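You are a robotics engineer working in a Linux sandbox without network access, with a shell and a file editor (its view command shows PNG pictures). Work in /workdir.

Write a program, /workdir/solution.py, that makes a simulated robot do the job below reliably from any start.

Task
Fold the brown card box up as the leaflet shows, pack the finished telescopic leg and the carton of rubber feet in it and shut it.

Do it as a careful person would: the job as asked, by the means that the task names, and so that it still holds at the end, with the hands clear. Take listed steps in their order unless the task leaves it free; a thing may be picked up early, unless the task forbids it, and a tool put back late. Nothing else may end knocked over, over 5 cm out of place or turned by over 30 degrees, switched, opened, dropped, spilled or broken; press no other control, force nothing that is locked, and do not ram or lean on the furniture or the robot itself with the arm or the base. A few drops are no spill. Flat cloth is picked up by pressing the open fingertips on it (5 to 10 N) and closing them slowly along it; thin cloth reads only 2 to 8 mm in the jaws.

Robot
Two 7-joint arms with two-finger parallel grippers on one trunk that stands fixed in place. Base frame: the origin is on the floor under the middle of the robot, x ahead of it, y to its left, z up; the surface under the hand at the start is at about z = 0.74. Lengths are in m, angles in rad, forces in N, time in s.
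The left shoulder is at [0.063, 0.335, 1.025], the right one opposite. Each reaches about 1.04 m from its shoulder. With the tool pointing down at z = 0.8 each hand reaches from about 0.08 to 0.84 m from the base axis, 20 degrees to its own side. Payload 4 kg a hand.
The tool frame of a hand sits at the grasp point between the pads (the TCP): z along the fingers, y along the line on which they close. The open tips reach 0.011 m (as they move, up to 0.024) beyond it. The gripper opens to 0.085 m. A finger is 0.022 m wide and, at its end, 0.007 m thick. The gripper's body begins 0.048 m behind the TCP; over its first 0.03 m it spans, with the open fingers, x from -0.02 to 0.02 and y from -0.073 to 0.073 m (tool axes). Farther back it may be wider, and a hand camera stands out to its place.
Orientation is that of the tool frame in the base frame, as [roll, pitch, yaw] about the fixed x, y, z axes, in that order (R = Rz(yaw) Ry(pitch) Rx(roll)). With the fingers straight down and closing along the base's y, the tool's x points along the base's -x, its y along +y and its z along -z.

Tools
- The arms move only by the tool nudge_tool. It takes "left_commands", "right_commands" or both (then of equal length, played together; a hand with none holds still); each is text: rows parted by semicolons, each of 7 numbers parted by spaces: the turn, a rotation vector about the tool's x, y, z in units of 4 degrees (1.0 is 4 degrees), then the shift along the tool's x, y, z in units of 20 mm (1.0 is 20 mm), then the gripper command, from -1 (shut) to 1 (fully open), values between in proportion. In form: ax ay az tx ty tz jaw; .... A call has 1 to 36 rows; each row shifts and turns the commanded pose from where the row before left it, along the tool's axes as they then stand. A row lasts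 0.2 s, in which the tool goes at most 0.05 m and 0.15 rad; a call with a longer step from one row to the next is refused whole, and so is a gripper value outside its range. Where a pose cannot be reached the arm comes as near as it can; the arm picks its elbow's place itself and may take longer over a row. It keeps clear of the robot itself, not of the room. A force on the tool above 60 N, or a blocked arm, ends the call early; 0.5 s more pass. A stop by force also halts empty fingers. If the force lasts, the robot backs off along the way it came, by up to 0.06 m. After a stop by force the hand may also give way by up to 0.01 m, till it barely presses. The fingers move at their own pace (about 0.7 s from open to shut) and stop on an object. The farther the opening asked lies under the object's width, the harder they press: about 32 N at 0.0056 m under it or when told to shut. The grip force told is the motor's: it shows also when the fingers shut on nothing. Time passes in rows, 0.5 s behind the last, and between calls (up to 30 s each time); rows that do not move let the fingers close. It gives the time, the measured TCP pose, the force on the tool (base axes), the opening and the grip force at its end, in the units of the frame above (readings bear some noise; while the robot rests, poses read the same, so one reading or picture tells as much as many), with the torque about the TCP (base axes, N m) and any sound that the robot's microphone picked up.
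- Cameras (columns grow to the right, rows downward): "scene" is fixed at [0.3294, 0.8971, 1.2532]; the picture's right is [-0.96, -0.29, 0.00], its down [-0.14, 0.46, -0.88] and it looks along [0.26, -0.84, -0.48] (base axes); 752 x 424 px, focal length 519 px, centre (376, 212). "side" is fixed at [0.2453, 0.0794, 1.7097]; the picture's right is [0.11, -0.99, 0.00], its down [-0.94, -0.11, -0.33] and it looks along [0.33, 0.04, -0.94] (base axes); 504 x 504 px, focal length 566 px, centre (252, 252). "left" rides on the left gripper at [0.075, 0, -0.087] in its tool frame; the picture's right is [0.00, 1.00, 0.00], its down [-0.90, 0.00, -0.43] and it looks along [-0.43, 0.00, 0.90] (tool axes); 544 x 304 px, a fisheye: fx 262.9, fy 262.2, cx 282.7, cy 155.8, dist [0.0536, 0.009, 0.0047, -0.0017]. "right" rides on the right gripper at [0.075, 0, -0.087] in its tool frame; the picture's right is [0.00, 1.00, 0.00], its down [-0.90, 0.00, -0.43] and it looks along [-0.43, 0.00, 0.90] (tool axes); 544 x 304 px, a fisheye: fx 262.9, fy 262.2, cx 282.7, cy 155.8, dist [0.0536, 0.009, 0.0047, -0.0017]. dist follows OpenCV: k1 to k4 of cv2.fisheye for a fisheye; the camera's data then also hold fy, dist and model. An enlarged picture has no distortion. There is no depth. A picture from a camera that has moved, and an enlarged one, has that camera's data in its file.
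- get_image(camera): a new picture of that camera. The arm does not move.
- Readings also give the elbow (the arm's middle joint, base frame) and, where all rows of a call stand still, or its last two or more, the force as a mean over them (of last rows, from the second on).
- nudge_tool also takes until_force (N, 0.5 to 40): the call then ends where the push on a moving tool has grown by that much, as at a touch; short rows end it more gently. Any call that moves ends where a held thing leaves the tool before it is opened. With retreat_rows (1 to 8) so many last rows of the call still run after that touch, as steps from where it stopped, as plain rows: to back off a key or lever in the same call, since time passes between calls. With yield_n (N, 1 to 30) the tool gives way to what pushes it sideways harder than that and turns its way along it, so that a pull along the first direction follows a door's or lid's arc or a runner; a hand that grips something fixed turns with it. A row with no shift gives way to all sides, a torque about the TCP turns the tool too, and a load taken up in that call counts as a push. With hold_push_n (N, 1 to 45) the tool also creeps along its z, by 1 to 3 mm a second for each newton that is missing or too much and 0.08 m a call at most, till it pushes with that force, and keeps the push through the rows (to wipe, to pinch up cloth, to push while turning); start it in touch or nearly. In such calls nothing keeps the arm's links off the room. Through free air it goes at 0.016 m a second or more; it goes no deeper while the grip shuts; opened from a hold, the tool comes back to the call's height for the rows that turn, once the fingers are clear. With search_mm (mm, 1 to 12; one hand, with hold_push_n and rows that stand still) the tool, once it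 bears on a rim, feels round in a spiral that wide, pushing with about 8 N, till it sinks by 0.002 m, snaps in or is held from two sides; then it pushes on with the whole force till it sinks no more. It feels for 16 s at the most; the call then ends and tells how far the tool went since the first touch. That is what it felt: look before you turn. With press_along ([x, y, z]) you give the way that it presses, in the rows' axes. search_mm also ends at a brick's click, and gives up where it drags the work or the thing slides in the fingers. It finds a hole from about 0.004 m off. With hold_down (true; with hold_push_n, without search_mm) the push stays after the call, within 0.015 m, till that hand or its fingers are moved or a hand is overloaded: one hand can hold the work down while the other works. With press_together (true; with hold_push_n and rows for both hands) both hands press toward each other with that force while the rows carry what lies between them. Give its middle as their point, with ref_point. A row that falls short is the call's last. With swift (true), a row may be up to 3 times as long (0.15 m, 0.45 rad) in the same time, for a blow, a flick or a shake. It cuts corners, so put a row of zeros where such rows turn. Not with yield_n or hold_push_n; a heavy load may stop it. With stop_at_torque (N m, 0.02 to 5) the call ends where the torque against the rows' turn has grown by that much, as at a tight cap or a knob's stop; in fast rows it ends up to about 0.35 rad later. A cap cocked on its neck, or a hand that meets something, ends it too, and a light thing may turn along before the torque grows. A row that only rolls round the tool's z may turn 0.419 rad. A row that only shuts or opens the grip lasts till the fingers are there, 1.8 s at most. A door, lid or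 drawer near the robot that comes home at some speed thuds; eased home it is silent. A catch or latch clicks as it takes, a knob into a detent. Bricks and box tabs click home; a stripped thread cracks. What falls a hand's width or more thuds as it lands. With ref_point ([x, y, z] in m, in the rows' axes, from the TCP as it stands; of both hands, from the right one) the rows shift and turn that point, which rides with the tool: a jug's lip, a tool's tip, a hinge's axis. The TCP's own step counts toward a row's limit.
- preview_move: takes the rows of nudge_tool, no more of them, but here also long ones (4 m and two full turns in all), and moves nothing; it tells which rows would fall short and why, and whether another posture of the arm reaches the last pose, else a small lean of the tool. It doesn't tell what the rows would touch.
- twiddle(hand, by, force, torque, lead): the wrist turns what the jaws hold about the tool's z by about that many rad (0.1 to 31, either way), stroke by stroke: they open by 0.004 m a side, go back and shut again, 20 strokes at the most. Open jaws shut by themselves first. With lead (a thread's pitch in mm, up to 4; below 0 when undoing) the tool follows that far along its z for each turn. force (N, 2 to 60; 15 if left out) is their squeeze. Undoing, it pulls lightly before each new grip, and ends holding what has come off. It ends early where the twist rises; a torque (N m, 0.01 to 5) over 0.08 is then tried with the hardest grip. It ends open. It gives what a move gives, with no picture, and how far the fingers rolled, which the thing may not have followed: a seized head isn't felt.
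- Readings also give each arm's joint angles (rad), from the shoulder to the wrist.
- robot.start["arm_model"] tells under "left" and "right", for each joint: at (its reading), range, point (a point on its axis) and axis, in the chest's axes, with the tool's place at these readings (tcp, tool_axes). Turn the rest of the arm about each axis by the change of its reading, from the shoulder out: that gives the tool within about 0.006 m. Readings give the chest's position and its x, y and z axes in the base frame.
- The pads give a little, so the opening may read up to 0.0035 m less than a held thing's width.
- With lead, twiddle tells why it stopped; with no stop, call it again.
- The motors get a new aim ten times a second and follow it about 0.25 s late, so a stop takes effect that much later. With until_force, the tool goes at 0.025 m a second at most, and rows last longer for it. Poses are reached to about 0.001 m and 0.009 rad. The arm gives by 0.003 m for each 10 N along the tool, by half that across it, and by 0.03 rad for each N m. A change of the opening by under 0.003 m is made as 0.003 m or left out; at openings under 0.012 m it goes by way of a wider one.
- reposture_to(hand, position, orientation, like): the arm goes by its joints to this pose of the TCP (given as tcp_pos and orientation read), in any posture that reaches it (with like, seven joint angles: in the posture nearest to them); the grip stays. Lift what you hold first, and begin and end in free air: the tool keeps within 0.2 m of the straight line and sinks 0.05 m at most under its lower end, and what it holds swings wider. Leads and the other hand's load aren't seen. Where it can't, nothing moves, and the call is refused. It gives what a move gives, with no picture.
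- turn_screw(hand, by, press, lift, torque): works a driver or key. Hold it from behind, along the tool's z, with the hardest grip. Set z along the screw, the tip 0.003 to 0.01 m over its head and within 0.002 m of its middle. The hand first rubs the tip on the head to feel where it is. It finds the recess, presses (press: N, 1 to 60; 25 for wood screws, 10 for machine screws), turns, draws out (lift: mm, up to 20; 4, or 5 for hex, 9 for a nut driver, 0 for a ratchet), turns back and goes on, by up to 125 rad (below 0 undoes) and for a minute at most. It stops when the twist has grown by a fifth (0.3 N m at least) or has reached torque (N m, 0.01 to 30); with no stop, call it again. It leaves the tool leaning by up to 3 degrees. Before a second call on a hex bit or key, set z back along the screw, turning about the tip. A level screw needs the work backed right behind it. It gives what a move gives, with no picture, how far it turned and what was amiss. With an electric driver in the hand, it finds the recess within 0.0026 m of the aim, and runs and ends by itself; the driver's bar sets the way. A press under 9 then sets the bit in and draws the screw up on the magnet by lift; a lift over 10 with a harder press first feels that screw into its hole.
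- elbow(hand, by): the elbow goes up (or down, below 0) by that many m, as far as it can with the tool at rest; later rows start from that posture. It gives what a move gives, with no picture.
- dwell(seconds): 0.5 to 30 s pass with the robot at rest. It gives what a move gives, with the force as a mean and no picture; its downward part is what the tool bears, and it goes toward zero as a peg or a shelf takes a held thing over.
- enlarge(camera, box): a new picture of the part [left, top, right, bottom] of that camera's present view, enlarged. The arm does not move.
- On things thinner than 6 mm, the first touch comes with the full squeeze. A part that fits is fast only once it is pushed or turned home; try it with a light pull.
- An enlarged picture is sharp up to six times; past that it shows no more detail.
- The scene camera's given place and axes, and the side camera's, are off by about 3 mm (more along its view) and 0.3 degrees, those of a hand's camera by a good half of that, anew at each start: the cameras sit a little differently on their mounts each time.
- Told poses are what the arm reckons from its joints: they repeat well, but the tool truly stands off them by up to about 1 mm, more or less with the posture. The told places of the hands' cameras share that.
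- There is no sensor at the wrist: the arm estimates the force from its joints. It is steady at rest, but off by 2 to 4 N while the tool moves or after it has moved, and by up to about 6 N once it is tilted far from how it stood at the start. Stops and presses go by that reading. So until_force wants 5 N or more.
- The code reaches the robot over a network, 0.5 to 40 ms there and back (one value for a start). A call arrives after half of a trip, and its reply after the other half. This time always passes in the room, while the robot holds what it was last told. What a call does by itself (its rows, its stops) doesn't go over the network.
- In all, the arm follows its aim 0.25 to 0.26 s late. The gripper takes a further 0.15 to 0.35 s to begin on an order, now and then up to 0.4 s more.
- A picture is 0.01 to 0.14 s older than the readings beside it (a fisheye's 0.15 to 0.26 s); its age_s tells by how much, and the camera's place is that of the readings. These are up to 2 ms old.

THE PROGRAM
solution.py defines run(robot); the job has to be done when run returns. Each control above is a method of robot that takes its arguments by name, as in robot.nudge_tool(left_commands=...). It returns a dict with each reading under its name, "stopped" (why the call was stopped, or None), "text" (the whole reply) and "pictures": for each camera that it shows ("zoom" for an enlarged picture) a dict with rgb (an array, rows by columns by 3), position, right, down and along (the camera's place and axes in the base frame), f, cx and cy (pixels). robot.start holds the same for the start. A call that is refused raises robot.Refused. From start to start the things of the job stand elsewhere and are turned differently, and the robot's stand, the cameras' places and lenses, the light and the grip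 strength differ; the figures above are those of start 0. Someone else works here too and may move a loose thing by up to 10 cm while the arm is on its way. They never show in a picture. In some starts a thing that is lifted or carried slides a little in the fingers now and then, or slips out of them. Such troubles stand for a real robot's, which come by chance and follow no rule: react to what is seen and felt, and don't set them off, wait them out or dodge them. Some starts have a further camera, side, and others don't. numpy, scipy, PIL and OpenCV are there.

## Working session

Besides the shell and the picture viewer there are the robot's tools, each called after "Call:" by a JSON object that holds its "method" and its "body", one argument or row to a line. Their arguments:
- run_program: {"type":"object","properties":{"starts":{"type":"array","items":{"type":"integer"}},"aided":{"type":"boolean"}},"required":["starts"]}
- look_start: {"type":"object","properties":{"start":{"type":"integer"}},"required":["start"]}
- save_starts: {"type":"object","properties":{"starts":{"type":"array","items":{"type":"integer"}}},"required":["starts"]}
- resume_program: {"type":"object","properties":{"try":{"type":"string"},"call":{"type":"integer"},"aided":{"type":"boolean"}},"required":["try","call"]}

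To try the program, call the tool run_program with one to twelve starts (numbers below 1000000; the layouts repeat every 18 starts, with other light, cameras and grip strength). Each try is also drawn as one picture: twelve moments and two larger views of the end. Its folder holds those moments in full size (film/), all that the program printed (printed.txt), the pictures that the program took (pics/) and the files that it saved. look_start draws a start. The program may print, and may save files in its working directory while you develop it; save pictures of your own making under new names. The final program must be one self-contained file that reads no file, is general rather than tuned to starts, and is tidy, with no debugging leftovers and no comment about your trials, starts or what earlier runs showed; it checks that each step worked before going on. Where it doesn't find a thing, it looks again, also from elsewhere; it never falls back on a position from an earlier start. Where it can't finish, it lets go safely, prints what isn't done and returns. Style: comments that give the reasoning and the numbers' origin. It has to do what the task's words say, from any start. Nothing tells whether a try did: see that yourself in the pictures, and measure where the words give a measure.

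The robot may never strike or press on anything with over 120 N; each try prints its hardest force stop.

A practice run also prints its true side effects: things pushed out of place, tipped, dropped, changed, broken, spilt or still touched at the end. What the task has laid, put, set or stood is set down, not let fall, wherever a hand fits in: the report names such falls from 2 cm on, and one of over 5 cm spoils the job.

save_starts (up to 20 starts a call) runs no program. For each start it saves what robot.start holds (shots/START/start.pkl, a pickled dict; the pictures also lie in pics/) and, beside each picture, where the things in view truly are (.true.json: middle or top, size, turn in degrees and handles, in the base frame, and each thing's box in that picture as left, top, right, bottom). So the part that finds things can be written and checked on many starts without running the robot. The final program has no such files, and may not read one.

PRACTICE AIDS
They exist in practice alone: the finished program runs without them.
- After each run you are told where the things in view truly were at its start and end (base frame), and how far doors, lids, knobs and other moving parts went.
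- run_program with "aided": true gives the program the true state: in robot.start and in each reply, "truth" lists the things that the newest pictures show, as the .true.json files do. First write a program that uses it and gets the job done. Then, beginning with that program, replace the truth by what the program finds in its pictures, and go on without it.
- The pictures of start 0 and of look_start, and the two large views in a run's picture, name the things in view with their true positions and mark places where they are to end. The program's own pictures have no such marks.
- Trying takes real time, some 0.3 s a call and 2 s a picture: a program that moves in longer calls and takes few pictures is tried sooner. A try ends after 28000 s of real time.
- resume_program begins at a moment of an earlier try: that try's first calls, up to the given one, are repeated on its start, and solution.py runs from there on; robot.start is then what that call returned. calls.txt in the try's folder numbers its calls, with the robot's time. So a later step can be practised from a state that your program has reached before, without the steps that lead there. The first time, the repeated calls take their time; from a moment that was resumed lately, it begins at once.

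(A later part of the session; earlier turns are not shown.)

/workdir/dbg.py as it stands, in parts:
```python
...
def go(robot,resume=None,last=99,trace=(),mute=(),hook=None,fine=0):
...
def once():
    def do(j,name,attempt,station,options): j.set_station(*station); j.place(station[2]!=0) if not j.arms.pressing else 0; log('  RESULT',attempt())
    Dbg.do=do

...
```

```bash
cd /workdir && for d in runs/06[128]_start*; do echo "## $d"; sed -n '/== step 10 flap\|== step 11 flap/,/== step 1[12] pack/p' $d/log.txt | grep -v 'joints allow' | grep -E 'step 1[01] fl|CHECK|loc ' | cut -c1-120 | head -6; done
```

```text
## runs/061_start11
## runs/061_start15
## runs/061_start17
## runs/061_start19
## runs/061_start2
## runs/061_start8
## runs/062_start20
== step 11 flap in call 416 t=693 real=586
  loc 442 [412.8 184.9   4. ] err [-1.6  1.8  0.3] hits 190 0.88 x1 f 58/54
  CHECK flap True got 52 true 54 from 35: 41 44 43 41 44 98 118 56 44 43 37 40 32 26
  loc 448 [414.4 183.2   3.8] err [-0.2  0.   0. ] hits 173 0.93 x1 f 32/32
  loc 459 [426.9 190.   39.9] err [-1.5  0.8 -0.4] hits 245 0.98 x1 bw 35/35
  loc 488 [427.9 191.3  40.1] err [ 0.   1.2 -0.2] hits 326 0.92 x1 bw 34/35
## runs/062_start21
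## runs/062_start22
== step 11 flap in call 374 t=629 real=506
  loc 400 [359.4 186.    2.8] err [ 0.1  2.8 -0.5] hits 150 0.97 x1 f 57/54
  CHECK flap True got 54 true 54 from 35: 48 47 46 46 46 79 134 115 45 44 39 31 23 17
  loc 406 [360.8 182.6   3.2] err [ 1.2 -0.6 -0. ] hits 166 1.00 x1 f 33/33
  loc 418 [407.2 188.3  39.3] err [-1.2 -1.7 -0.1] hits 253 1.00 x1 bw 36/37
  loc 447 [406.9 191.7  39.5] err [ 0.8  1.1 -0. ] hits 291 0.96 x1 bw 36/37
## runs/062_start23
== step 11 flap in call 358 t=616 real=481
  loc 384 [376.1 187.5   1.5] err [-0.3 -0.6  0.1] hits 116 0.94 x1 f 57/56
  CHECK flap True got 56 true 56 from 35: 49 32 32 33 34 33 99 137 81 38 33 33 30 27
  loc 390 [376.1 186.    1.8] err [-0.4 -2.1  0.4] hits 160 0.99 x1 f 33/33
  loc 402 [422.4 189.   39.9] err [-1.9 -1.3 -0. ] hits 241 0.99 x1 bw 36/37
  loc 431 [421.7 190.7  39.9] err [-1.3  0.5  0. ] hits 317 0.91 x1 bw 36/37
## runs/062_start24
## runs/062_start25
== step 11 flap in call 380 t=639 real=486
  loc 406 [334.5 184.2   3.5] err [-1.   1.1 -0.3] hits 274 0.96 x1 f 57/55
  CHECK flap True got 54 true 55 from 35: 55 49 30 39 46 45 119 132 57 48 49 50 50 46
  loc 412 [335.  181.8   4. ] err [-0.6 -1.3  0.2] hits 170 0.99 x1 f 33/32
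  loc 423 [383.  190.2  39.9] err [-1.3 -0.3  0.2] hits 233 1.00 x1 bw 36/36
  loc 452 [383.1 192.6  39.9] err [0.3 1.5 0.2] hits 340 0.94 x1 bw 36/36
## runs/062_start27
== step 11 flap in call 376 t=636 real=513
  loc 402 [359.7 206.5 362.5] err [ 0.2 -2.6  0.7] hits 184 0.94 x1 f 57/54
  CHECK flap True got 54 true 54 from 35: 49 38 38 38 38 79 129 100 43 44 40 40 38 32
  loc 408 [358.9 207.5 362. ] err [-0.5 -1.6  0.1] hits 152 0.93 x1 f 34/33
  loc 419 [404.6 209.1  39.5] err [-0.9 -0.5 -0.6] hits 202 0.99 x1 bw 37/37
  loc 448 [404.7 210.4  39.9] err [ 0.   0.4 -0.1] hits 357 0.90 x1 bw 37/37
## runs/062_start3
== step 11 flap in call 357 t=608 real=472
  loc 383 [413.3 186.2   2.3] err [-1.1  1.1 -0.1] hits 205 0.96 x1 f 57/56
  CHECK flap True got 54 true 56 from 35: 45 32 33 34 35 42 116 130 51 35 34 27 35 27
  loc 389 [414.3 184.1   2.5] err [-0.2 -1.   0.2] hits 158 0.99 x1 f 33/33
  loc 401 [429.4 189.4  39.7] err [-0.4 -1.2 -0. ] hits 240 0.98 x1 bw 36/36
  loc 430 [428.6 191.4  39.8] err [0.2 0.8 0. ] hits 351 0.95 x1 bw 36/36
## runs/068_start13
== step 10 flap in call 359 t=619 real=360
  loc 385 [360.7 185.7   2.8] err [-0.7  0.6 -0. ] hits 212 0.99 x1 f 7/6
  CHECK flap False got 7 true 6 from 35: 4 5 6 6 9 13 12 15 20 15 13 21 17 10
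  loc 401 [359.4 184.7   3.4] err [-1.1  0.6  0.2] hits 177 0.98 x1 f 58/58
  CHECK flap True got 56 true 58 from 35: 57 42 42 44 44 43 89 134 79 42 41 36 28 26
  loc 407 [361.7 182.2   3.7] err [ 1.1 -2.   0.4] hits 153 0.95 x1 f 33/33
## runs/068_start14
== step 10 flap in call 397 t=657 real=403
  loc 423 [386.9 185.8   2.9] err [ 2.4  0.5 -0.3] hits 175 0.95 x1 f 58/55
  CHECK flap True got 56 true 55 from 35: 48 48 35 46 51 55 75 129 99 53 51 51 53 51
  loc 429 [385.  184.1   3.3] err [ 0.4 -1.1  0.1] hits 149 0.98 x1 f 34/33
  loc 440 [429.5 187.9  39.2] err [-1.5 -2.3 -0.4] hits 290 0.99 x1 bw 37/36
  loc 469 [429.2 192.4  39.4] err [ 1.1  1.4 -0.2] hits 380 0.92 x1 bw 36/36
## runs/068_start16
== step 10 flap in call 342 t=598 real=352
  loc 368 [414.1 188.7 361.4] err [-1.2  0.6 -0. ] hits 230 0.99 x1 f 0/2
  CHECK flap False got 0 true 2 from 35: 17 20 23 25 27 29 26 21 16 8 6 8 5 3
  loc 394 [412.  182.5 363.6] err [-0.5  1.4 -0.2] hits 202 0.98 x1 f 55/54
  CHECK flap True got 54 true 54 from 35: 47 33 27 28 26 79 128 88 44 37 32 21 32 24
  loc 400 [411.8 180.2 364. ] err [-0.9 -0.9  0.2] hits 169 0.97 x1 f 33/33
## runs/068_start18
== step 10 flap in call 378 t=632 real=372
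  loc 404 [411.3 198.9   3.1] err [-1.   2.8 -0.1] hits 195 0.97 x1 f 56/55
  CHECK flap True got 54 true 55 from 35: 50 31 32 33 36 86 134 84 35 32 31 28 31 22
  loc 410 [412.7 195.5   3.4] err [ 0.2 -0.7  0.1] hits 162 1.00 x1 f 33/33
  loc 421 [428.6 201.4  39.7] err [-1.3 -1.  -0.4] hits 284 0.99 x1 bw 36/36
  loc 450 [429.1 204.5  39.8] err [ 1.   1.  -0.2] hits 391 0.95 x1 bw 36/36
## runs/068_start21
== step 10 flap in call 359 t=616 real=381
  loc 385 [412.  185.7   2.6] err [ 0.6  1.6 -0.2] hits 209 0.99 x1 f 0/2
  CHECK flap False got 0 true 2 from 35: 17 21 26 30 32 33 34 29 19 8 8 9 6 8
  loc 411 [410.1 181.3   4.5] err [ 0.5  2.  -0.2] hits 178 0.99 x1 f 55/54
  CHECK flap True got 54 true 54 from 35: 52 33 25 27 31 92 144 99 46 47 26 26 18 25
  loc 417 [410.1 177.7   4.9] err [ 0.4 -0.5  0.2] hits 160 0.99 x1 f 34/34
## runs/068_start24
== step 10 flap in call 375 t=633 real=384
  loc 401 [370.5 192.6 362.8] err [-1.  -1.5  0.5] hits 201 0.99 x1 f 0/1
  CHECK flap False got 0 true 1 from 35: 4 5 5 5 6 7 9 7 10 8 8 11 12 12
  loc 427 [368.5 185.6 365.4] err [ 0.7  2.2 -0.6] hits 187 0.97 x1 f 55/52
  CHECK flap True got 54 true 52 from 35: 41 44 35 34 35 57 116 113 42 35 32 30 26 27
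  loc 433 [367.6 183.6 365.9] err [-0.4  0.4 -0.1] hits 184 0.98 x1 f 34/33
## runs/068_start33
== step 10 flap in call 396 t=660 real=417
  loc 422 [394.8 186.4   3.6] err [ 0.3  1.1 -0.1] hits 186 0.98 x1 f 36/42
  CHECK flap True got 64 true 42 from 35: 71 128 125 60 38 39 48 56 67 52 63 45 56 13
  loc 428 [395.2 185.    3.7] err [ 0.6 -0.3 -0. ] hits 233 0.62 x1 f 33/32
  loc 439 [431.2 188.7  39.7] err [ 0.9 -2.4 -0.3] hits 313 0.92 x1 bw 36/35
  loc 468 [429.3 191.   39.7] err [ 0.9  0.6 -0.3] hits 388 0.79 x1 bw 35/35
## runs/068_start38
== step 10 flap in call 400 t=665 real=419
  loc 426 [411.2 181.3   4.5] err [-0.6 -1.  -0.1] hits 275 0.99 x1 f 0/3
  CHECK flap False got 0 true 3 from 35: 8 7 5 4 5 3 5 5 6 6 5 8 6 7
  loc 452 [409.9 177.    6.1] err [-0.2 -1.5  0.1] hits 241 0.96 x1 f 56/57
  CHECK flap True got 56 true 57 from 35: 27 45 51 44 31 38 73 123 99 32 28 24 17 23
  loc 458 [410.8 176.2   6.2] err [ 0.6 -2.3  0.1] hits 165 0.99 x1 f 33/32
```

```bash
cd /workdir && cat > solution.py <<'E'
import sys; sys.path.insert(0,'/workdir')
import dbg
def run(robot):
    dbg.once()
    dbg.go(robot,resume=('068_start21',10),last=10,trace=(10,),fine=2,mute=('ear','side','wing','wall'))
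E
```

```text
(no output)
```

Call:
{"method": "resume_program", "body": {
  "try": "068_start21",
  "call": 359,
  "aided": true
}}

```text
start 21: the program ran to its end; ended at 678 s after 42 calls; force stops 0; side effects: spares box lid is still touched; picture: runs/069_start21/film.png
truly, at the start (base frame, m): brown card box middle [0.427, 0.155, 0.741], turned -84.0 degrees; finished telescopic leg middle [0.339, -0.197, 0.76], turned 91.0 degrees; brown card box inside top [0.429, 0.155, 0.743], turned -84.0 degrees; carton of rubber feet middle [0.401, -0.2, 0.76], turned 91.0 degrees; brown card box left back ear middle [0.506, 0.287, 0.741], turned to 0.0 degrees (shut 90.0, open 0.0); brown card box back wall middle [0.52, 0.164, 0.741], turned to -0.0 degrees (shut 90.0, open 0.0); brown card box left side middle [0.414, 0.277, 0.741], turned to 0.0 degrees (shut 90.0, open 0.0); brown card box left lid wing middle [0.599, 0.285, 0.741], turned to 0.0 degrees (shut 90.0, open 0.0); order board middle [0.371, -0.19, 0.752], turned 1.0 degrees; brown card box lid middle [0.607, 0.173, 0.741], turned to -0.0 degrees (shut 90.0, open 0.0); brown card box left front ear middle [0.322, 0.267, 0.741], turned to -0.0 degrees (shut 90.0, open 0.0); brown card box front wall middle [0.334, 0.145, 0.741], turned to -0.0 degrees (shut 90.0, open 0.0); brown card box right back ear middle [0.532, 0.042, 0.741], turned to 0.0 degrees (shut 90.0, open 0.0); brown card box lid flap middle [0.69, 0.182, 0.741], turned to 0.0 degrees (shut 90.0, open 0.0); brown card box right side middle [0.44, 0.032, 0.741], turned to 0.0 degrees (shut 90.0, open 0.0); brown card box wall top middle [0.305, 0.142, 0.741], turned to -0.0 degrees (shut 90.0, open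 0.0)
truly, at the end (base frame, m): brown card box middle [0.423, 0.184, 0.778], turned -87.0 degrees; finished telescopic leg middle [0.339, -0.197, 0.76], turned 91.0 degrees; brown card box inside top [0.425, 0.184, 0.778], turned -87.0 degrees; carton of rubber feet middle [0.401, -0.2, 0.76], turned 91.0 degrees; brown card box right lid wing middle [0.6, 0.1, 0.761], turned to 87.7 degrees (shut 90.0, open 0.0); brown card box lid middle [0.593, 0.193, 0.741], turned to 0.1 degrees (shut 90.0, open 0.0); brown card box lid flap middle [0.676, 0.197, 0.742], turned to 2.1 degrees (shut 90.0, open 0.0); brown card box back wall middle [0.505, 0.188, 0.741], turned to 33.2 degrees (shut 90.0, open 0.0); brown card box right back ear middle [0.494, 0.12, 0.765], turned to 88.0 degrees (shut 90.0, open 0.0); brown card box left lid wing middle [0.591, 0.286, 0.761], turned to 87.5 degrees (shut 90.0, open 0.0); brown card box left back ear middle [0.488, 0.255, 0.764], turned to 85.6 degrees (shut 90.0, open 0.0); brown card box right side middle [0.442, 0.088, 0.8], turned to 89.6 degrees (shut 90.0, open 0.0); box leaflet middle [0.868, 0.162, 0.873], turned -100.0 degrees; brown card box left side middle [0.432, 0.281, 0.8], turned to 89.8 degrees (shut 90.0, open 0.0); brown card box wall top middle [0.399, 0.183, 0.858], turned to 83.5 degrees (shut 90.0, open 0.0); brown card box right front ear middle [0.388, 0.115, 0.835], turned to 89.6 degrees (shut 90.0, open 0.0)
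truly, parts that move: brown card box left back ear turns from 90 (shut) to 0 (open) degrees: 0 at the start, -37.6 to 148.3 on the way, 85.6 at the end; brown card box back wall turns from 90 (shut) to 0 (open) degrees: -0 at the start, -1 to 90.5 on the way, 33.2 at the end; brown card box left side turns from 90 (shut) to 0 (open) degrees: 0 at the start, 0 to 149.2 on the way, 89.8 at the end; brown card box left lid wing turns from 90 (shut) to 0 (open) degrees: 0 at the start, -0.1 to 149 on the way, 87.5 at the end; brown card box lid turns from 90 (shut) to 0 (open) degrees: -0 at the start, -0.2 to 0.7 on the way, 0.1 at the end; brown card box left front ear turns from 90 (shut) to 0 (open) degrees: -0 at the start, -37.6 to 150.4 on the way, 89.6 at the end; brown card box front wall turns from 90 (shut) to 0 (open) degrees: -0 at the start, -0 to 90.7 on the way, 89.5 at the end; brown card box right back ear turns from 90 (shut) to 0 (open) degrees: 0 at the start, -27.9 to 151.6 on the way, 88 at the end
```

```bash
cd /workdir && cat runs/069_start21/log.txt | cut -c1-150
```

```text
== step 10 flap in call 359 t=616 real=0
  . 360 L(306 45 152)F(-0 -1 -1)w0G28 R(187 -41 7)F(-8 -6 30)w0G31 g217 box 10 -2 38 33 
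  . 361 L(306 45 152)F(-0 -1 -1)w0G28 R(187 -41 7)F(-8 -6 30)w0G32 g217 box 10 -2 38 33 
  . 362 L(306 44 7)F(-1 -2 -0)w0G29 R(187 -41 7)F(-8 -6 30)w0G32 g181 box 11 -2 38 33 
  . 363 L(306 44 0)F(-1 -0 1)w0G28 R(187 -41 7)F(-8 -6 29)w0G32 g180 box 11 -2 38 33 
  . 364 L(306 44 0)F(-1 -0 1)w0G29 R(187 -41 7)F(-8 -6 29)w0G32 g180 box 11 -2 38 33 
  . 365 L(299 45 1)F(2 -2 -1)w0G32 R(187 -41 7)F(-8 -6 29)w0G31 g175 box 11 -2 38 33 
  . 366 L(296 47 5)F(15 2 -2)w0G32 R(186 -40 6)F(-9 -5 30)w0G32 g172 box 9 -4 38 33 lf=5
  . 367 L(295 48 6)F(14 2 -2)w0G32 R(186 -40 6)F(-9 -5 30)w0G32 g172 box 8 -5 38 33 lf=7
  . 368 L(295 48 11)F(13 3 -4)w0G32 R(186 -40 6)F(-9 -5 30)w0G32 g172 box 8 -5 38 33 lf=14
  . 369 L(285 44 14)F(0 -2 -1)w0G28 R(186 -40 6)F(-9 -5 30)w0G32 g165 box 8 -5 38 33 lf=1
  . 370 L(282 44 18)F(-0 -2 -1)w0G29 R(186 -40 6)F(-8 -5 29)w0G32 g165 box 8 -5 38 33 lf=1
  . 371 L(281 44 20)F(-1 -2 -2)w0G28 R(186 -40 6)F(-8 -5 29)w0G32 g164 box 8 -5 38 33 lf=1
  . 373 L(302 44 20)F(-1 -0 -2)w0G28 R(186 -40 6)F(-8 -5 29)w0G32 g176 box 8 -5 38 33 lf=1
  . 374 L(303 44 151)F(-1 -1 -1)w0G28 R(186 -40 6)F(-8 -5 29)w0G32 g214 box 8 -5 38 33 lf=1
  . 375 L(305 45 150)F(-2 -1 -0)w0G28 R(186 -40 6)F(-8 -5 30)w0G32 g215 box 8 -5 38 33 lf=1
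  . 376 L(306 44 6)F(-1 -1 -1)w0G29 R(186 -39 6)F(-8 -5 29)w0G32 g179 box 9 -5 38 33 lf=1
  . 377 L(306 44 0)F(-1 -1 1)w0G28 R(186 -39 6)F(-8 -5 29)w0G31 g179 box 9 -5 38 33 lf=1
  . 378 L(306 44 0)F(-1 -1 0)w0G28 R(186 -39 6)F(-8 -4 29)w0G33 g179 box 9 -5 38 33 lf=1
  . 379 L(296 45 1)F(1 -1 0)w0G29 R(186 -39 6)F(-8 -5 29)w0G32 g172 box 9 -5 38 33 lf=2
  . 380 L(295 46 4)F(12 -1 -0)w0G32 R(186 -39 7)F(-8 -4 29)w0G31 g170 box 8 -6 38 33 lf=4
  . 381 L(294 46 6)F(12 -1 -1)w0G32 R(186 -39 7)F(-8 -4 29)w0G31 g170 box 8 -6 38 33 lf=7
  . 382 L(293 46 11)F(12 -0 -2)w0G32 R(186 -39 7)F(-8 -4 29)w0G31 g170 box 7 -7 38 33 lf=14
  . 383 L(282 44 12)F(-1 1 0)w0G28 R(186 -39 7)F(-8 -3 29)w0G32 g163 box 7 -7 38 33 lf=2
  . 384 L(280 45 18)F(-1 1 -0)w0G28 R(186 -39 7)F(-7 -3 29)w0G32 g164 box 7 -7 38 33 lf=2
  . 385 L(276 44 22)F(-1 1 -1)w0G29 R(186 -39 7)F(-7 -3 29)w0G32 g162 box 7 -7 38 33 lf=2
  . 386 L(272 45 27)F(-1 1 -0)w0G28 R(186 -39 7)F(-7 -3 29)w0G32 g160 box 7 -7 38 33 lf=2
  . 387 L(270 44 28)F(-0 0 -1)w0G28 R(186 -38 7)F(-7 -3 29)w0G32 g159 box 7 -7 38 33 lf=2
  . 388 L(265 45 37)F(-0 1 -2)w0G28 R(186 -38 7)F(-7 -3 29)w0G32 g160 box 7 -7 38 33 lf=2
  . 389 L(260 46 38)F(-1 -0 -1)w0G28 R(186 -38 7)F(-7 -3 29)w0G32 g157 box 7 -7 38 33 lf=2
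  . 390 L(256 45 39)F(0 0 -1)w0G28 R(186 -38 7)F(-7 -3 29)w0G32 g155 box 7 -7 38 33 lf=2
  . 391 L(251 45 39)F(-0 -0 -1)w0G28 R(186 -38 7)F(-7 -3 29)w0G32 g153 box 7 -7 38 33 lf=2
  . 392 L(246 45 38)F(-1 -0 -2)w0G28 R(186 -38 7)F(-7 -3 29)w0G32 g151 box 7 -7 38 33 lf=2
  . 394 L(263 45 33)F(-0 -1 -1)w0G28 R(186 -38 7)F(-7 -3 28)w0G32 g157 box 8 -7 38 33 lf=2
  . 395 L(277 45 24)F(-2 -1 -1)w0G28 R(186 -38 7)F(-7 -3 28)w0G32 g163 box 8 -7 38 33 lf=2
  . 396 L(283 46 17)F(-1 -1 -2)w0G29 R(186 -38 7)F(-7 -3 29)w0G32 g165 box 8 -7 38 33 lf=2
  . 397 L(283 44 150)F(0 -2 -3)w0G28 R(186 -38 7)F(-7 -3 28)w0G32 g203 box 8 -7 38 33 lf=2
  loc 401 [412.1 185.5   2.7] err [ 0.7  1.3 -0.1] hits 210 0.99 x1 f 0/2
  CHECK flap False got 0 true 2 from 35: 16 21 25 30 32 33 32 29 19 7 7 9 7 7
  RESULT False
  done 401 L(288 37 150)F(0 -2 -3)w0G28 R(187 -41 7)F(-7 -2 28)w0G32 g204 box 11 -2 38 33 lf=2
  worst gap 151@392 joint 32lj6@360 elbowy -110@366 j6 52@385
== end call 401 real=41
```

```bash
cd /workdir && grep -n "def feel_edge" -A52 core_053.py; grep -n "def flap" -A12 core_053.py; grep -n "def pin_lid" -A4 core_053.py; grep -n "^CARD\|^TONGUE\|^WALL\|^LID\|^SIDE" -A1 src/p1_model.py; ls runs/062_start22; sed -n 368,385p runs/062_start22/calls.txt | cut -c1-260
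```

```text
978:    def feel_edge(self, hand, axes, point, toward):
979-        """Sets the fingers on the table at `point`, slides them to the card, tells where."""
980-        self.touch_down(hand, vec(*point[:2], 0), axes)
981-        self.shift(hand, 0.3 * Z)
982-        if not self.arms.feel(hand, self.box.axes @ (20 * toward), force=5):
983-            raise Disturbed('no edge of card beside the fingers')
984-        return self.tip(hand)
985-
986-    def bend(self, name, hand, crease, out, length, radius, peak):
987-        """Folds up a panel that lies on the table, with the side of the shut fingers.
988-
989-        No finger gets under flat card, so the pad is pressed against the cut edge and lifts it
990-        by friction. That slips at about 20 degrees, but leaves the edge 4 mm up; from there a
991-        second go holds until the pad can push on the panel's face, `radius` from the crease.
992-        """
993-        axes = hand_axes(out)
994-
995-        def arc(angle, reach):
996-            """A point of the panel's outer face."""
997-            return crease + out * (reach * cos(angle) + CARD / 2 * sin(angle)) \
998-                + Z * (reach * sin(angle) - CARD / 2 * cos(angle))
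999-
1000-        def pry(first, last, squeeze):
1001-            """Follows the edge's arc, `squeeze` inside it (the arm gives 1.5 N for each mm)."""
1002-            edge = arc(first, length)
1003-            if first < 20:
1004-                offset = self.feel_edge(hand, axes, edge + (PAD + 7) * out, -out) - edge
1005-            else:
1006-                offset = PAD * out - 8 * Z
1007-                self.lower(hand, self.pose(edge + offset + 8 * out, axes))
1008-            way = [self.pose(arc(angle, length - squeeze) + offset, axes)
1009-                   for angle in np.arange(first, last + 1, 4.5)]
1010-            self.arms.move(hand, way[0], speed=20)
1011-            self.arms.move(hand, *way, speed=25)
1012-
1013-        angle = self.box[name]
1014-        if angle < 3:
1015-            pry(0, 28, 8)
1016-            self.shift(hand, 12 * out + 3 * Z)
1017-            angle = 5
1018-        pry(angle, max(angle, 60), 6)
1019-        self.box[name] = kept(peak)
1020-        self.arms.move(hand, *(self.pose(arc(a, radius) + PAD * out, axes)
1021-                               for a in np.linspace(max(70, angle + 10), peak, 10)), speed=50)
1022-        self.arms.wait(6)
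1023-        self.arms.move(hand, *(self.pose(arc(a, radius - 4) + PAD * out, axes)
1024-                               for a in np.linspace(peak - 12, kept(peak) - 28, 5)), speed=80)
1025-        self.rise(hand)
1026-
1027-    def squeeze(self, hand, *way, **options):
1028-        """Closes on card that gives way, which the robot may take for a lost grip."""
1029-        for pose in way:
1030-            for _ in range(3):
1225:    def flap(self):
1226-        """Step 7. The flap is left at about 58 degrees: its spring is what holds the lid shut."""
1227-        crease = vec(FLOOR_U + WALL + LID, 45, CARD / 2)
1228-        self.hover('left', self.pose(crease + 64 * X, hand_axes(X)))
1229-        self.pin_lid('right')
1230-        self.bend('flap', 'left', crease, X, TONGUE, 38, 102)
1231-        return self.check('flap', 44)
1232-
1233-    def shut(self):
1234-        """Step 8. The open left hand swings the lid over while the right one tucks the flap in.
1235-
1236-        One left finger pushes on the lid and the other keeps the back wall upright. Until the lid
1237-        is at 60 degrees that would shove the box away, so the right hand holds a corner down.
1189:    def pin_lid(self, hand):
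1190-        self.pin(hand, vec(185, SIGN[hand] * 40, CARD), hand_axes(SIGN[hand] * Y, 20), 30)
1191-
1192-    def back_wall(self):
1193-        """Step 6. With the lid pinned, a finger on the front wall rolls the tray up on its back.
68:CARD = 3.0            # thickness; the creases turn about the card's middle plane
69-FLOOR_U = 66.5        # front and back creases
--
72:WALL = 53.2           # front and back wall, crease to crease
73:SIDE = 53.5           # side wall, crease to edge
74-TOP = 6.3             # the strip between the front wall and the inner wall
75:LID = 122.8           # lid, crease to crease
76-WING_V = 91.5         # creases of the lid's wings
77:TONGUE = 46.0         # wings and flap, crease to edge
78-BACK_CREASE = vec(FLOOR_U, 0, CARD / 2)
calls.txt
film
film.png
it426s.pkl
it432f.pkl
it432s.pkl
it436f.pkl
it447f.pkl
it454f.pkl
it460s.pkl
it466f.pkl
it466s.pkl
it470f.pkl
it488f.pkl
loc019.pkl
loc031.pkl
loc036.pkl
loc048.pkl
loc056.pkl
loc081.pkl
loc091.pkl
loc116.pkl
loc132.pkl
loc148.pkl
loc158.pkl
loc173.pkl
loc189.pkl
loc199.pkl
loc225.pkl
loc235.pkl
loc263.pkl
loc273.pkl
loc280.pkl
loc292.pkl
loc300.pkl
loc311.pkl
loc338.pkl
loc348.pkl
loc374.pkl
loc400.pkl
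loc406.pkl
loc418.pkl
loc447.pkl
loc454.pkl
loc481.pkl
loc488.pkl
loc495.pkl
loc505.pkl
loc522.pkl
log.txt
pics
printed.txt
solution.py
state00.pkl
state01.pkl
state02.pkl
state03.pkl
state04.pkl
state05.pkl
state06.pkl
state07.pkl
state08.pkl
state09.pkl
state10.pkl
state11.pkl
state12.pkl
state13.pkl
state14.pkl
368 624.5 s dwell
369 626.1 s nudge_tool
370 627.6 s nudge_tool
371 628.6 s dwell
372 628.6 s get_image
373 628.6 s get_image
374 628.7 s get_image
375 632.0 s nudge_tool
376 632.7 s nudge_tool
377 639.1 s nudge_tool
378 640.7 s nudge_tool
379 641.4 s nudge_tool
380 643.0 s nudge_tool
381 644.3 s nudge_tool
382 646.6 s nudge_tool
383 648.6 s dwell
384 649.7 s nudge_tool
385 651.2 s nudge_tool
```

```bash
cd /workdir && sed -n 358,376p runs/068_start21/calls.txt | cut -c1-260; cat src/p5_pack.py
```

```text
358 616.4 s get_image
359 616.5 s get_image
360 619.8 s nudge_tool
361 620.6 s nudge_tool
362 626.9 s nudge_tool
363 628.7 s nudge_tool
364 629.5 s nudge_tool
365 631.2 s nudge_tool
366 632.6 s nudge_tool
367 634.9 s nudge_tool
368 637.0 s dwell
369 638.1 s nudge_tool
370 639.6 s nudge_tool
371 640.4 s nudge_tool
372 646.7 s nudge_tool
373 648.3 s nudge_tool
374 649.1 s nudge_tool
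375 651.1 s nudge_tool
376 652.3 s nudge_tool


class Job(Folder):
    """Packing, and the order of it all."""

    def __init__(self, robot):
        super().__init__(robot)
        self.leg = Item('leg', LEG, 14.5, [shift * X for shift in (0, -16, 18, 38)])
        self.carton = Item('carton', CARTON, 64, [shift * Y for shift in (0, -12, 12)])
        self.items, self.packed = [self.leg, self.carton], []
        self.taken_at = None    # the pose in which the right hand took what it holds

    def grasp(self, item, gap, hold=(0, 0, 0)):
        """The fingers beside the thing's middle or another hold, 3 mm above what it lies on.

        The leg is taken across its tube. The carton is taken by its ends, because in the box
        there is room for the fingers only there. The camera stays away from the shoulder.
        """
        heading = item.yaw + (0 if item is self.leg else 90)
        heading = self.box.yaw + wrap(2 * (heading - self.box.yaw)) / 2
        tip = item.middle + item.axes @ hold - (item.height / 2 - 3) * Z
        return Pose(tip, hand_axes(turn(Z, heading) @ X), item.grip).opened(gap)

    def find(self, item):
        """Looks from one place after another, and closely from two sides where it seems to be."""
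        x, y = self.box.origin[:2]
        lookouts = ((520, -150), (x + 60, y - 130), (400, -200), (620, -200), (x + 30, y))
        # Poor light blunts the edges, so a little less is asked from each further place.
        for lookout, least in zip(lookouts, np.linspace(CRISP, BLUNT, len(lookouts))):
            self.hover('right', Pose((*lookout, TABLE + 260), hand_axes(X), OPEN))
            far = self.eyes.look('right', *self.eyes.fixed)
            if item.search(far) < FAINT:
                continue
            above, close = self.grasp(item, OPEN).at_height(140), []
            for side in (-50, 50):
                self.hover('right', above.shifted(side * above.axes[:, 1]))
                close += self.eyes.look('right')
            # Seen from right above, the carton's top may be all glare; the far views help there.
            for views in (far + close, close):
                if item.search(views) > FAINT:
                    across = self.grasp(item, OPEN).axes[:, 1]
                    if item.fit(close, (X, Y, Z), (Z, across), (4, 1)) > least:
                        return
        raise Disturbed(f'the {item.name} is not seen')

    def take(self, item):
        """Looks once more from right above the thing, comes down round it and grips."""
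        gap = min(item.grip + 22, OPEN)
        self.hover('right', self.grasp(item, gap))
        self.arms.move('right', self.grasp(item, gap).shifted(60 * Z))
        if item.fit(self.eyes.look('right'), (X, Y)) < BLUNT:
            raise Disturbed(f'the {item.name} has moved')
        # If a finger lands on a neighbour, a narrower opening or another hold may get past it.
        for low in (self.grasp(item, gap),
                    *(self.grasp(item, item.grip + 9, hold) for hold in item.holds)):
            self.arms.move('right', low.shifted(35 * Z), speed=80, still=3)
            if not self.arms.move('right', low, until_force=6, speed=25):
                break
            if self.arms.measured('right').tcp[2] < low.tcp[2] + 6:     # only the board itself
                self.arms.shift('right', 2 * Z)
                break
            self.arms.shift('right', 15 * Z)
        else:
            self.items.reverse()        # taking the other thing first may make room
            raise Disturbed(f'something lies beside the {item.name}')
        self.arms.set_gap('right', item.grip - 7)       # 5.6 mm under the width is the full grip
        if not -5 < self.arms.width('right') - item.grip < 2:       # the pads give up to 3.5 mm
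            raise Disturbed(f'the {item.name} is not between the fingers')
        self.taken_at, self.arms.holding = self.arms.aim['right'], True
        if item is self.carton:     # too narrow for its tilt to be seen; it settles when set down
            item.axes = turn(Z, item.yaw)
        along = self.taken_at.axes[:, 1]        # the jaws have drawn the thing to their middle
        item.middle = item.middle + along * (along @ (self.taken_at.tip - item.middle))

    def bring(self, item, place, height, yaw, **options):
        """Moves the held thing until it is level, with its underside at this height."""
        middle, axes = vec(*place[:2], TABLE + height + item.height / 2), turn(Z, yaw)
        hand, turned = self.arms.aim['right'], axes @ item.axes.T
        goal = Pose(middle + turned @ (hand.tip - item.middle), turned @ hand.axes, hand.gap)
        item.middle, item.axes = middle, axes
        return self.arms.move('right', goal, **options)

    def regard_leg(self, view):
        """Corrects for a leg that has slid in the fingers; the box is only 17 mm longer.

        Only the half on the camera's side is used, for the gripper hides most of the other.
        """
        hand, seen = self.arms.aim['right'], copy.copy(self.leg)
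        across, along, down = hand.axes.T
        view.clear[:] = True
        view.clear[int(view.project(hand.tip + 14 * across - 10 * down)[1]):] = False
        seen.fit([view], (across, down), (along / 2,), (2, 12))
        if seen.fit([view], (across, along, down), (along / 2,), (1, 1)) > CRISP:
            self.leg.middle = self.leg.middle + across * (across @ (seen.middle - self.leg.middle))

    def stow(self, item):
        """Carries the thing low, lifts it over the wall and sets it down along the box."""
        # The board's rail and the other thing are 32 mm high. Within 210 mm of the box's middle
        # the leg could touch a corner. The walls are under 60 mm, and the leg may sag by 15.
        away = item.middle - self.box.origin
        near = self.box.origin + unit(away) * min(210, np.linalg.norm(away))
        over = 76 if item is self.leg else 68
        self.bring(item, item.middle, max(42, item.middle[2] - TABLE), item.yaw, speed=60)
        self.bring(item, near, max(42, item.middle[2] - TABLE - 11), self.lay(item)[1], speed=100)
        self.bring(item, near, over, item.yaw, speed=60)
        self.bring(item, self.box.origin, over, item.yaw, speed=100)
        views = self.locate(self.springy(), cameras=('right', 'left', 'scene'))
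        if item is self.leg:
            self.regard_leg(views[0])
        spot, yaw = self.lay(item)
        self.bring(item, spot, over, yaw, speed=60)
        self.bring(item, spot, CARD - 10, yaw, until_force=5, speed=25)
        if self.arms.height('right') > 25:
            raise Disturbed(f'the {item.name} has met something above the floor')
        self.arms.holding = False
        self.arms.set_gap('right', min(item.grip + 12, OPEN))
        self.rise('right')

    def lay(self, item):
        """The thing's place and yaw in the box: across it, the leg behind and the carton before.

        That leaves a finger's room behind the leg, and room for the flap before the carton.
        """
        spot = vec(37 if item is self.leg else -9, 0, CARD + item.height / 2)
        return (self.box.origin + self.box.axes @ spot,
                item.yaw + wrap(2 * (self.box.yaw + 90 - item.yaw)) / 2)

    def lies_well(self, item, view):
        """Whether the thing lies on the floor, clear of where the flap and the wings come down."""
        item.middle, yaw = self.lay(item)
        item.axes = turn(Z, yaw)
        sharp = item.fit([view], (X, Y), first=(3, 5))
        u, v, _ = ((item.points() - self.box.origin) @ self.box.axes).T
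        return sharp > CRISP and -46 < u.min() and u.max() < 62 and abs(v).max() < 89

    def pack(self):
        """Each thing is checked in its place, and once more after the other has gone in."""
        for item in self.items:
            if item not in self.packed:
                x, y = self.box.origin[:2]
                self.hover('left', Pose((x - 10, y + 250, TABLE + 200), hand_axes(Y)))
                self.find(item)
                self.take(item)
                self.stow(item)
                view = self.locate(self.springy(), cameras=('right', 'left'))[0]
                self.packed = [each for each in (*self.packed, item) if self.lies_well(each, view)]
        return len(self.packed) == 2

    def back_off(self):
        """A thing that is still in the fingers is first set down where it was taken."""
        if self.arms.holding and self.arms.width('right') > self.taken_at.gap + 2:
            self.arms.rise('right', 80)
            self.arms.travel('right', self.taken_at.at_height(80))
            self.arms.move('right', self.taken_at.shifted(-6 * Z), until_force=5, speed=25)
        self.arms.holding = False
        super().back_off()

    def steps(self):
        """The steps in the leaflet's order, as the arguments of `do`.

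        A station is given as the room needed ahead of the box's middle, the greatest x that
        suits the arms, and the yaw.
        """
        def bent(crease, most=90):
            return [{crease: angle} for angle in range(0, most + 1, 10)]

        flat = (305, 470, 0)        # the flap's edge is 289 mm ahead
        lid = (365, 400, 0)         # the left hand and its camera need room behind the flap
        upright = (305, 430, 40)    # turned, so that each hand has its own side of the lid
        return [
            ('right side up', lambda: self.side('right'), flat, bent('right side')),
            ('left side up', lambda: self.side('left'), flat, bent('left side')),
            ('left front ear in', lambda: self.ear('left', 'front'), flat, []),
            ('left back ear in', lambda: self.ear('left', 'back'), flat, []),
            ('right back ear in', lambda: self.ear('right', 'back'), flat, []),
            ('right front ear in', lambda: self.ear('right', 'front'), flat, []),
            ('front wall up and locked', self.lock_front, flat, [*UNLOCKED, LOCKED]),
            ('back wall up', self.back_wall, lid, bent('floor', 50)),
            ('right wing in', lambda: self.wing('right'), lid, bent('right wing')),
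            ('left wing in', lambda: self.wing('left'), lid, bent('left wing')),
            ('flap in', self.flap, lid, bent('flap', 60)),
            ('leg and carton packed', self.pack, upright, []),
            ('lid shut', self.shut, upright, [*AJAR, SHUT]),
        ]


def run(robot):
    job = Job(robot)
    steps = job.steps()
    try:
        job.survey()
        while steps:
            job.do(*steps[0])
            steps.pop(0)
        print('The box is folded, packed and shut.')
    except Exception as trouble:    # whatever the cause, the hands have to let go safely
        print(f'Giving up: {trouble}. Not done: {", ".join(name for name, *_ in steps)}.')
        for _ in range(3):
            try:
                job.back_off()
                return
            except (Disturbed, robot.Refused) as hindrance:
                print(f'Backing off: {hindrance}')
```

```bash
cd /workdir && cat t_loc.py; grep -n "def gauge" -B2 -A32 src/p2_vision.py; grep -n "SHARP" src/*.py; grep -n "def pick" -A14 src/p2_vision.py
```

```text
import sys,pickle,glob
from core import *
def load(p):
    d=pickle.load(open(p,'rb')); V=[]
    for name,cam,mount,clear,tint in d['views']:
        v=View(name,cam,mount,[]); v.clear=np.unpackbits(clear)[:v.grey.size].reshape(v.grey.shape)>0; v.balance(tint); V.append(v)
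    return d,V
def mk(state):
    b=Box(); b.state[:]=state; return b
def show(V,boxes,out='v1.png'):
    ims=[]
    for v in V:
        im=np.asarray(v.camera['rgb']).copy(); vt=np.dstack([128+100*v.vote]*3).astype(np.uint8)
        for b,c in zip(boxes,[(255,0,0),(0,255,0),(0,0,255)]):
            m=v.silhouette(v.project(b.rim())); cs,_=cv2.findContours(m,cv2.RETR_LIST,cv2.CHAIN_APPROX_NONE)
            for i in (im,vt): cv2.drawContours(i,cs,-1,c,1)
        ims.append(cv2.resize(np.hstack([im,vt]),(1100,int(1100*im.shape[0]/im.shape[1]/2))))
    cv2.imwrite(out,np.vstack(ims)[...,::-1])
if __name__=='__main__':
    d,V=load(sys.argv[1]); show(V,[mk(d['before']),mk(d['after'])])
    for s in ('before','after'): print(s,[round(agreement(mk(d[s]),[v])) for v in V])
226-
227-
228:def gauge(box, views, crease, panel, angles):
229-    """For each angle of a crease, how sharply the upper edge of a panel shows there.
230-
231-    That edge mostly lies against card, so it is no part of the outline. But the two faces of a
232-    fold are lit differently and the flutes are dark, which gives a step in the log of the light.
233-    """
234-    box = copy.deepcopy(box)
235-    index = SAMPLES.between_corners
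236-    index = index[SAMPLES.rim_panel[index] == NAMES.index(panel)]
237-    heights = box.rim()[:, index, 2].mean(axis=0) - TABLE
238-    index = index[heights > 0.9 * heights.max()]
239-    contrasts = []
240-    for angle in angles:
241-        box[crease] = angle
242-        rim, steps = box.rim().mean(axis=0), []
243-        for view in views:
244-            pixels = view.project(rim)
245-            normal = unit(pixels[index + 1] - pixels[index - 1])[:, ::-1] * (1, -1)
246-            reach = 1.5 + CARD / 2 * view.camera['f'] / view.range(rim[index])
247-            line = pixels[index] + np.linspace(-1, 1, 7)[:, None, None] * reach[:, None] * normal
248-            seen = view.read(view.clear, line).min(axis=0) > 0.9
249-            steps.append(np.ptp(view.read(view.light, line), axis=0).max(axis=1)[seen])
250-        contrasts.append(max((np.median(s) for s in steps if len(s) >= len(index) / 3), default=0))
251-    return np.array(contrasts)
252-
253-
254-def table_grid(xs, ys):
255-    return np.stack([*np.meshgrid(xs, ys, indexing='ij'), np.full((len(xs), len(ys)), TABLE)], -1)
256-
257-
258-def leaflet_foot(views):
259-    """The leaflet's foot as a line x = a + b * y, given as (b, a); None if it is not seen.
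260-
src/p2_vision.py:11:SHARP = 0.2           # step in the log of the light at an edge; plain card shows under 0.1
src/p4_job.py:138:            if contrasts.max() > SHARP:
216:def pick(box, views, options):
217-    """Sets the creases to the option that fits best; the present angles win a near tie."""
218-    def score(option):
219-        for name, angle in option.items():
220-            box[name] = angle
221-        return agreement(box, views)
222-
223-    expected = {name: box[name] for option in options for name in option}
224-    scores = [score(expected) + 400] + [score({**expected, **option}) for option in options]
225-    score({**expected, **[expected, *options][int(np.argmax(scores))]})
226-
227-
228-def gauge(box, views, crease, panel, angles):
229-    """For each angle of a crease, how sharply the upper edge of a panel shows there.
230-
```

```bash
cd /workdir && cat > solution.py <<'E'
import sys; sys.path.insert(0,'/workdir')
import dbg
def run(robot):
    dbg.once()
    dbg.go(robot,resume=('068_start33',10),last=10,trace=(10,),fine=2,mute=('ear','side','wing','wall','right'))
E
```

```text
(no output)
```

Call:
{"method": "resume_program", "body": {
  "try": "068_start33",
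  "call": 396,
  "aided": true
}}

```text
start 33: the program ran to its end; ended at 720 s after 42 calls; force stops 0; side effects: spares box lid is still touched; picture: runs/070_start33/film.png
truly, at the start (base frame, m): brown card box middle [0.409, 0.184, 0.741], turned -3.0 degrees; finished telescopic leg middle [0.492, -0.14, 0.76], turned -87.0 degrees; brown card box inside top [0.41, 0.185, 0.743], turned -3.0 degrees; carton of rubber feet middle [0.43, -0.139, 0.76], turned -87.0 degrees; order board middle [0.461, -0.148, 0.752], turned -177.0 degrees; brown card box right back ear middle [0.538, 0.269, 0.741], turned to 0.0 degrees (shut 90.0, open 0.0); brown card box right lid wing middle [0.532, 0.361, 0.741], turned to 0.0 degrees (shut 90.0, open 0.0); brown card box back wall middle [0.415, 0.277, 0.741], turned to -0.0 degrees (shut 90.0, open 0.0); brown card box lid middle [0.42, 0.365, 0.741], turned to -0.0 degrees (shut 90.0, open 0.0); brown card box right side middle [0.532, 0.176, 0.741], turned to -0.0 degrees (shut 90.0, open 0.0); brown card box lid flap middle [0.425, 0.448, 0.741], turned to 0.0 degrees (shut 90.0, open 0.0); brown card box right front ear middle [0.527, 0.084, 0.741], turned to -0.0 degrees (shut 90.0, open 0.0); brown card box inner wall middle [0.4, 0.031, 0.741], turned to 0.0 degrees (shut 90.0, open 0.0); brown card box left lid wing middle [0.309, 0.374, 0.741], turned to 0.0 degrees (shut 90.0, open 0.0); brown card box wall top middle [0.402, 0.061, 0.741], turned to -0.0 degrees (shut 90.0, open 0.0); brown card box left back ear middle [0.292, 0.284, 0.741], turned to 0.0 degrees (shut 90.0, open 0.0)
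truly, at the end (base frame, m): brown card box middle [0.406, 0.186, 0.777], turned -87.0 degrees; finished telescopic leg middle [0.492, -0.14, 0.76], turned -87.0 degrees; brown card box inside top [0.408, 0.187, 0.778], turned -87.0 degrees; carton of rubber feet middle [0.43, -0.139, 0.76], turned -87.0 degrees; brown card box right lid wing middle [0.585, 0.104, 0.761], turned to 85.9 degrees (shut 90.0, open 0.0); brown card box lid middle [0.576, 0.197, 0.741], turned to 0.1 degrees (shut 90.0, open 0.0); brown card box lid flap middle [0.651, 0.201, 0.759], turned to 53.2 degrees (shut 90.0, open 0.0); brown card box back wall middle [0.488, 0.191, 0.741], turned to 32.5 degrees (shut 90.0, open 0.0); brown card box right back ear middle [0.478, 0.123, 0.765], turned to 87.7 degrees (shut 90.0, open 0.0); brown card box left lid wing middle [0.574, 0.289, 0.761], turned to 88.1 degrees (shut 90.0, open 0.0); brown card box left back ear middle [0.471, 0.258, 0.764], turned to 85.5 degrees (shut 90.0, open 0.0); brown card box right side middle [0.426, 0.091, 0.8], turned to 89.6 degrees (shut 90.0, open 0.0); box leaflet middle [0.845, 0.205, 0.873], turned -84.0 degrees; brown card box left side middle [0.414, 0.284, 0.8], turned to 90.0 degrees (shut 90.0, open 0.0); brown card box wall top middle [0.381, 0.185, 0.857], turned to 84.4 degrees (shut 90.0, open 0.0); brown card box right front ear middle [0.371, 0.117, 0.834], turned to 89.6 degrees (shut 90.0, open 0.0)
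truly, parts that move: brown card box right back ear turns from 90 (shut) to 0 (open) degrees: 0 at the start, -27.4 to 151.3 on the way, 87.7 at the end; brown card box right lid wing turns from 90 (shut) to 0 (open) degrees: 0 at the start, 0 to 146.6 on the way, 85.9 at the end; brown card box back wall turns from 90 (shut) to 0 (open) degrees: -0 at the start, -1.1 to 90 on the way, 32.5 at the end; brown card box lid turns from 90 (shut) to 0 (open) degrees: -0 at the start, -0.1 to 0.8 on the way, 0.1 at the end; brown card box right side turns from 90 (shut) to 0 (open) degrees: -0 at the start, -0 to 146.1 on the way, 89.6 at the end; brown card box lid flap turns from 90 (shut) to 0 (open) degrees: 0 at the start, 0 to 93.2 on the way, 53.2 at the end; brown card box right front ear turns from 90 (shut) to 0 (open) degrees: -0 at the start, -27.4 to 153.4 on the way, 89.6 at the end; brown card box inner wall turns from 90 (shut) to 0 (open) degrees: 0 at the start, -9.4 to 109.1 on the way, 94.8 at the end
```

```bash
cd /workdir && cat runs/070_start33/log.txt | cut -c1-150; grep -A3 "step 10" runs/068_start33/log.txt | cut -c1-200; grep -E "STOP|TEXT" runs/068_start33/log.txt | cut -c1-200 | tail
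```

```text
== step 10 flap in call 396 t=660 real=0
  . 397 L(306 44 149)F(-0 -1 2)w0G34 g216 box 11 -0 37 32 
  . 398 L(306 44 149)F(-0 -1 3)w0G35 g215 box 11 -0 37 32 
  . 399 L(306 44 4)F(-1 1 2)w0G35 g179 box 11 -0 37 32 
  . 400 L(307 44 -0)F(-0 -0 5)w0G35 g179 box 11 -0 37 32 
  . 401 L(306 44 -0)F(1 -0 4)w0G35 g179 box 11 -0 37 32 
  . 402 L(299 44 1)F(3 -0 3)w0G33 g175 box 11 -0 37 32 lf=1
  . 403 L(296 47 4)F(17 1 3)w0G32 g172 box 9 -2 37 33 lf=4
  . 404 L(295 48 6)F(16 2 4)w0G33 g172 box 9 -3 37 33 lf=6
  . 405 L(294 48 11)F(15 3 4)w0G33 g172 box 9 -3 37 33 lf=13
  . 406 L(284 44 14)F(1 -1 3)w0G35 g166 box 8 -3 37 33 lf=1
  . 407 L(282 45 18)F(1 -2 2)w0G35 g164 box 8 -3 37 33 lf=1
  . 408 L(281 44 20)F(-0 -1 1)w0G35 g164 box 9 -3 37 33 lf=1
  . 410 L(302 44 20)F(-0 -1 2)w0G35 g178 box 9 -3 37 33 lf=1
  . 411 L(302 44 149)F(2 0 3)w0G35 g213 box 9 -3 37 33 lf=1
  . 412 L(307 45 149)F(0 -1 3)w0G35 g217 box 9 -3 37 33 lf=1
  . 413 L(306 45 4)F(0 -2 3)w0G35 g180 box 9 -3 37 33 lf=1
  . 414 L(307 45 0)F(-2 0 5)w0G34 g180 box 9 -3 37 33 lf=1
  . 415 L(306 45 0)F(-1 0 4)w0G35 g180 box 9 -3 37 33 lf=1
  . 416 L(296 46 1)F(1 1 3)w0G35 g172 box 9 -3 37 33 lf=2
  . 417 L(295 47 3)F(15 2 3)w0G33 g171 box 8 -4 37 33 lf=5
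  . 418 L(294 47 5)F(15 1 2)w0G33 g170 box 8 -4 37 33 lf=8
  . 419 L(293 47 11)F(14 1 3)w0G33 g170 box 8 -4 37 33 lf=15
  . 420 L(291 47 16)F(14 1 4)w0G33 g170 box 8 -4 37 33 lf=22
  . 421 L(288 47 23)F(14 0 6)w0G33 g169 box 8 -4 37 33 lf=32
  . 422 L(284 47 28)F(13 0 7)w0G33 g168 box 8 -4 37 33 lf=40
  . 423 L(280 47 33)F(12 -1 7)w0G33 g167 box 8 -5 37 33 lf=48
  . 424 L(274 46 31)F(5 1 6)w0G33 g163 box 8 -5 37 33 lf=58
  . 425 L(266 45 37)F(4 1 1)w0G33 g161 box 8 -5 37 33 lf=70
  . 426 L(262 45 38)F(4 0 0)w0G33 g158 box 8 -5 37 33 lf=76
  . 427 L(257 45 39)F(4 1 3)w0G33 g157 box 8 -5 37 33 lf=81
  . 428 L(252 45 40)F(4 -1 3)w0G32 g154 box 8 -5 37 33 lf=88
  . 429 L(249 45 40)F(6 -1 3)w0G35 g151 box 8 -5 37 33 lf=93
  . 431 L(263 45 34)F(2 -0 2)w0G35 g158 box 8 -5 37 33 lf=74
  . 432 L(278 44 23)F(-1 -2 1)w0G35 g163 box 8 -5 37 33 lf=53
  . 433 L(283 45 17)F(-1 -2 3)w0G35 g165 box 8 -5 37 33 lf=53
  . 434 L(285 45 149)F(0 -2 0)w0G35 g204 box 8 -5 37 33 lf=53
  loc 438 [397.  187.5   3.2] err [ 1.5  2.2 -0.5] hits 182 0.96 x1 f 56/53
  CHECK flap True got 54 true 53 from 35: 57 38 33 33 34 45 116 128 58 34 37 35 36 29
  RESULT True
  done 438 L(287 39 149)F(0 -2 1)w0G35 g203 box 9 -2 37 33 lf=53
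  worst gap 151@429 joint 36lj6@397 elbowy -105@397 j6 50@408
== end call 438 real=47
== step 10 flap in call 396 t=660 real=417
  loc 422 [394.8 186.4   3.6] err [ 0.3  1.1 -0.1] hits 186 0.98 x1 f 36/42
  CHECK flap True got 64 true 42 from 35: 71 128 125 60 38 39 48 56 67 52 63 45 56 13
  done 422 L(289 38 149)F(0 0 1)w0G34 R(187 -41 5)F(-8 -4 29)w0G33  box 10 -1 37 33 bw=32 lf=42 wt=84
  STOP 270 stopped in row 1 (right hand): the held thing left the tool; the commanded pose is now the measured one
  TEXT 289 heard: click, click
  STOP 530 stopped in row 1 (left hand): the held thing left the tool; the commanded pose is now the measured one
  STOP 532 stopped in row 2 (left hand): the held thing left the tool; the commanded pose is now the measured one
```

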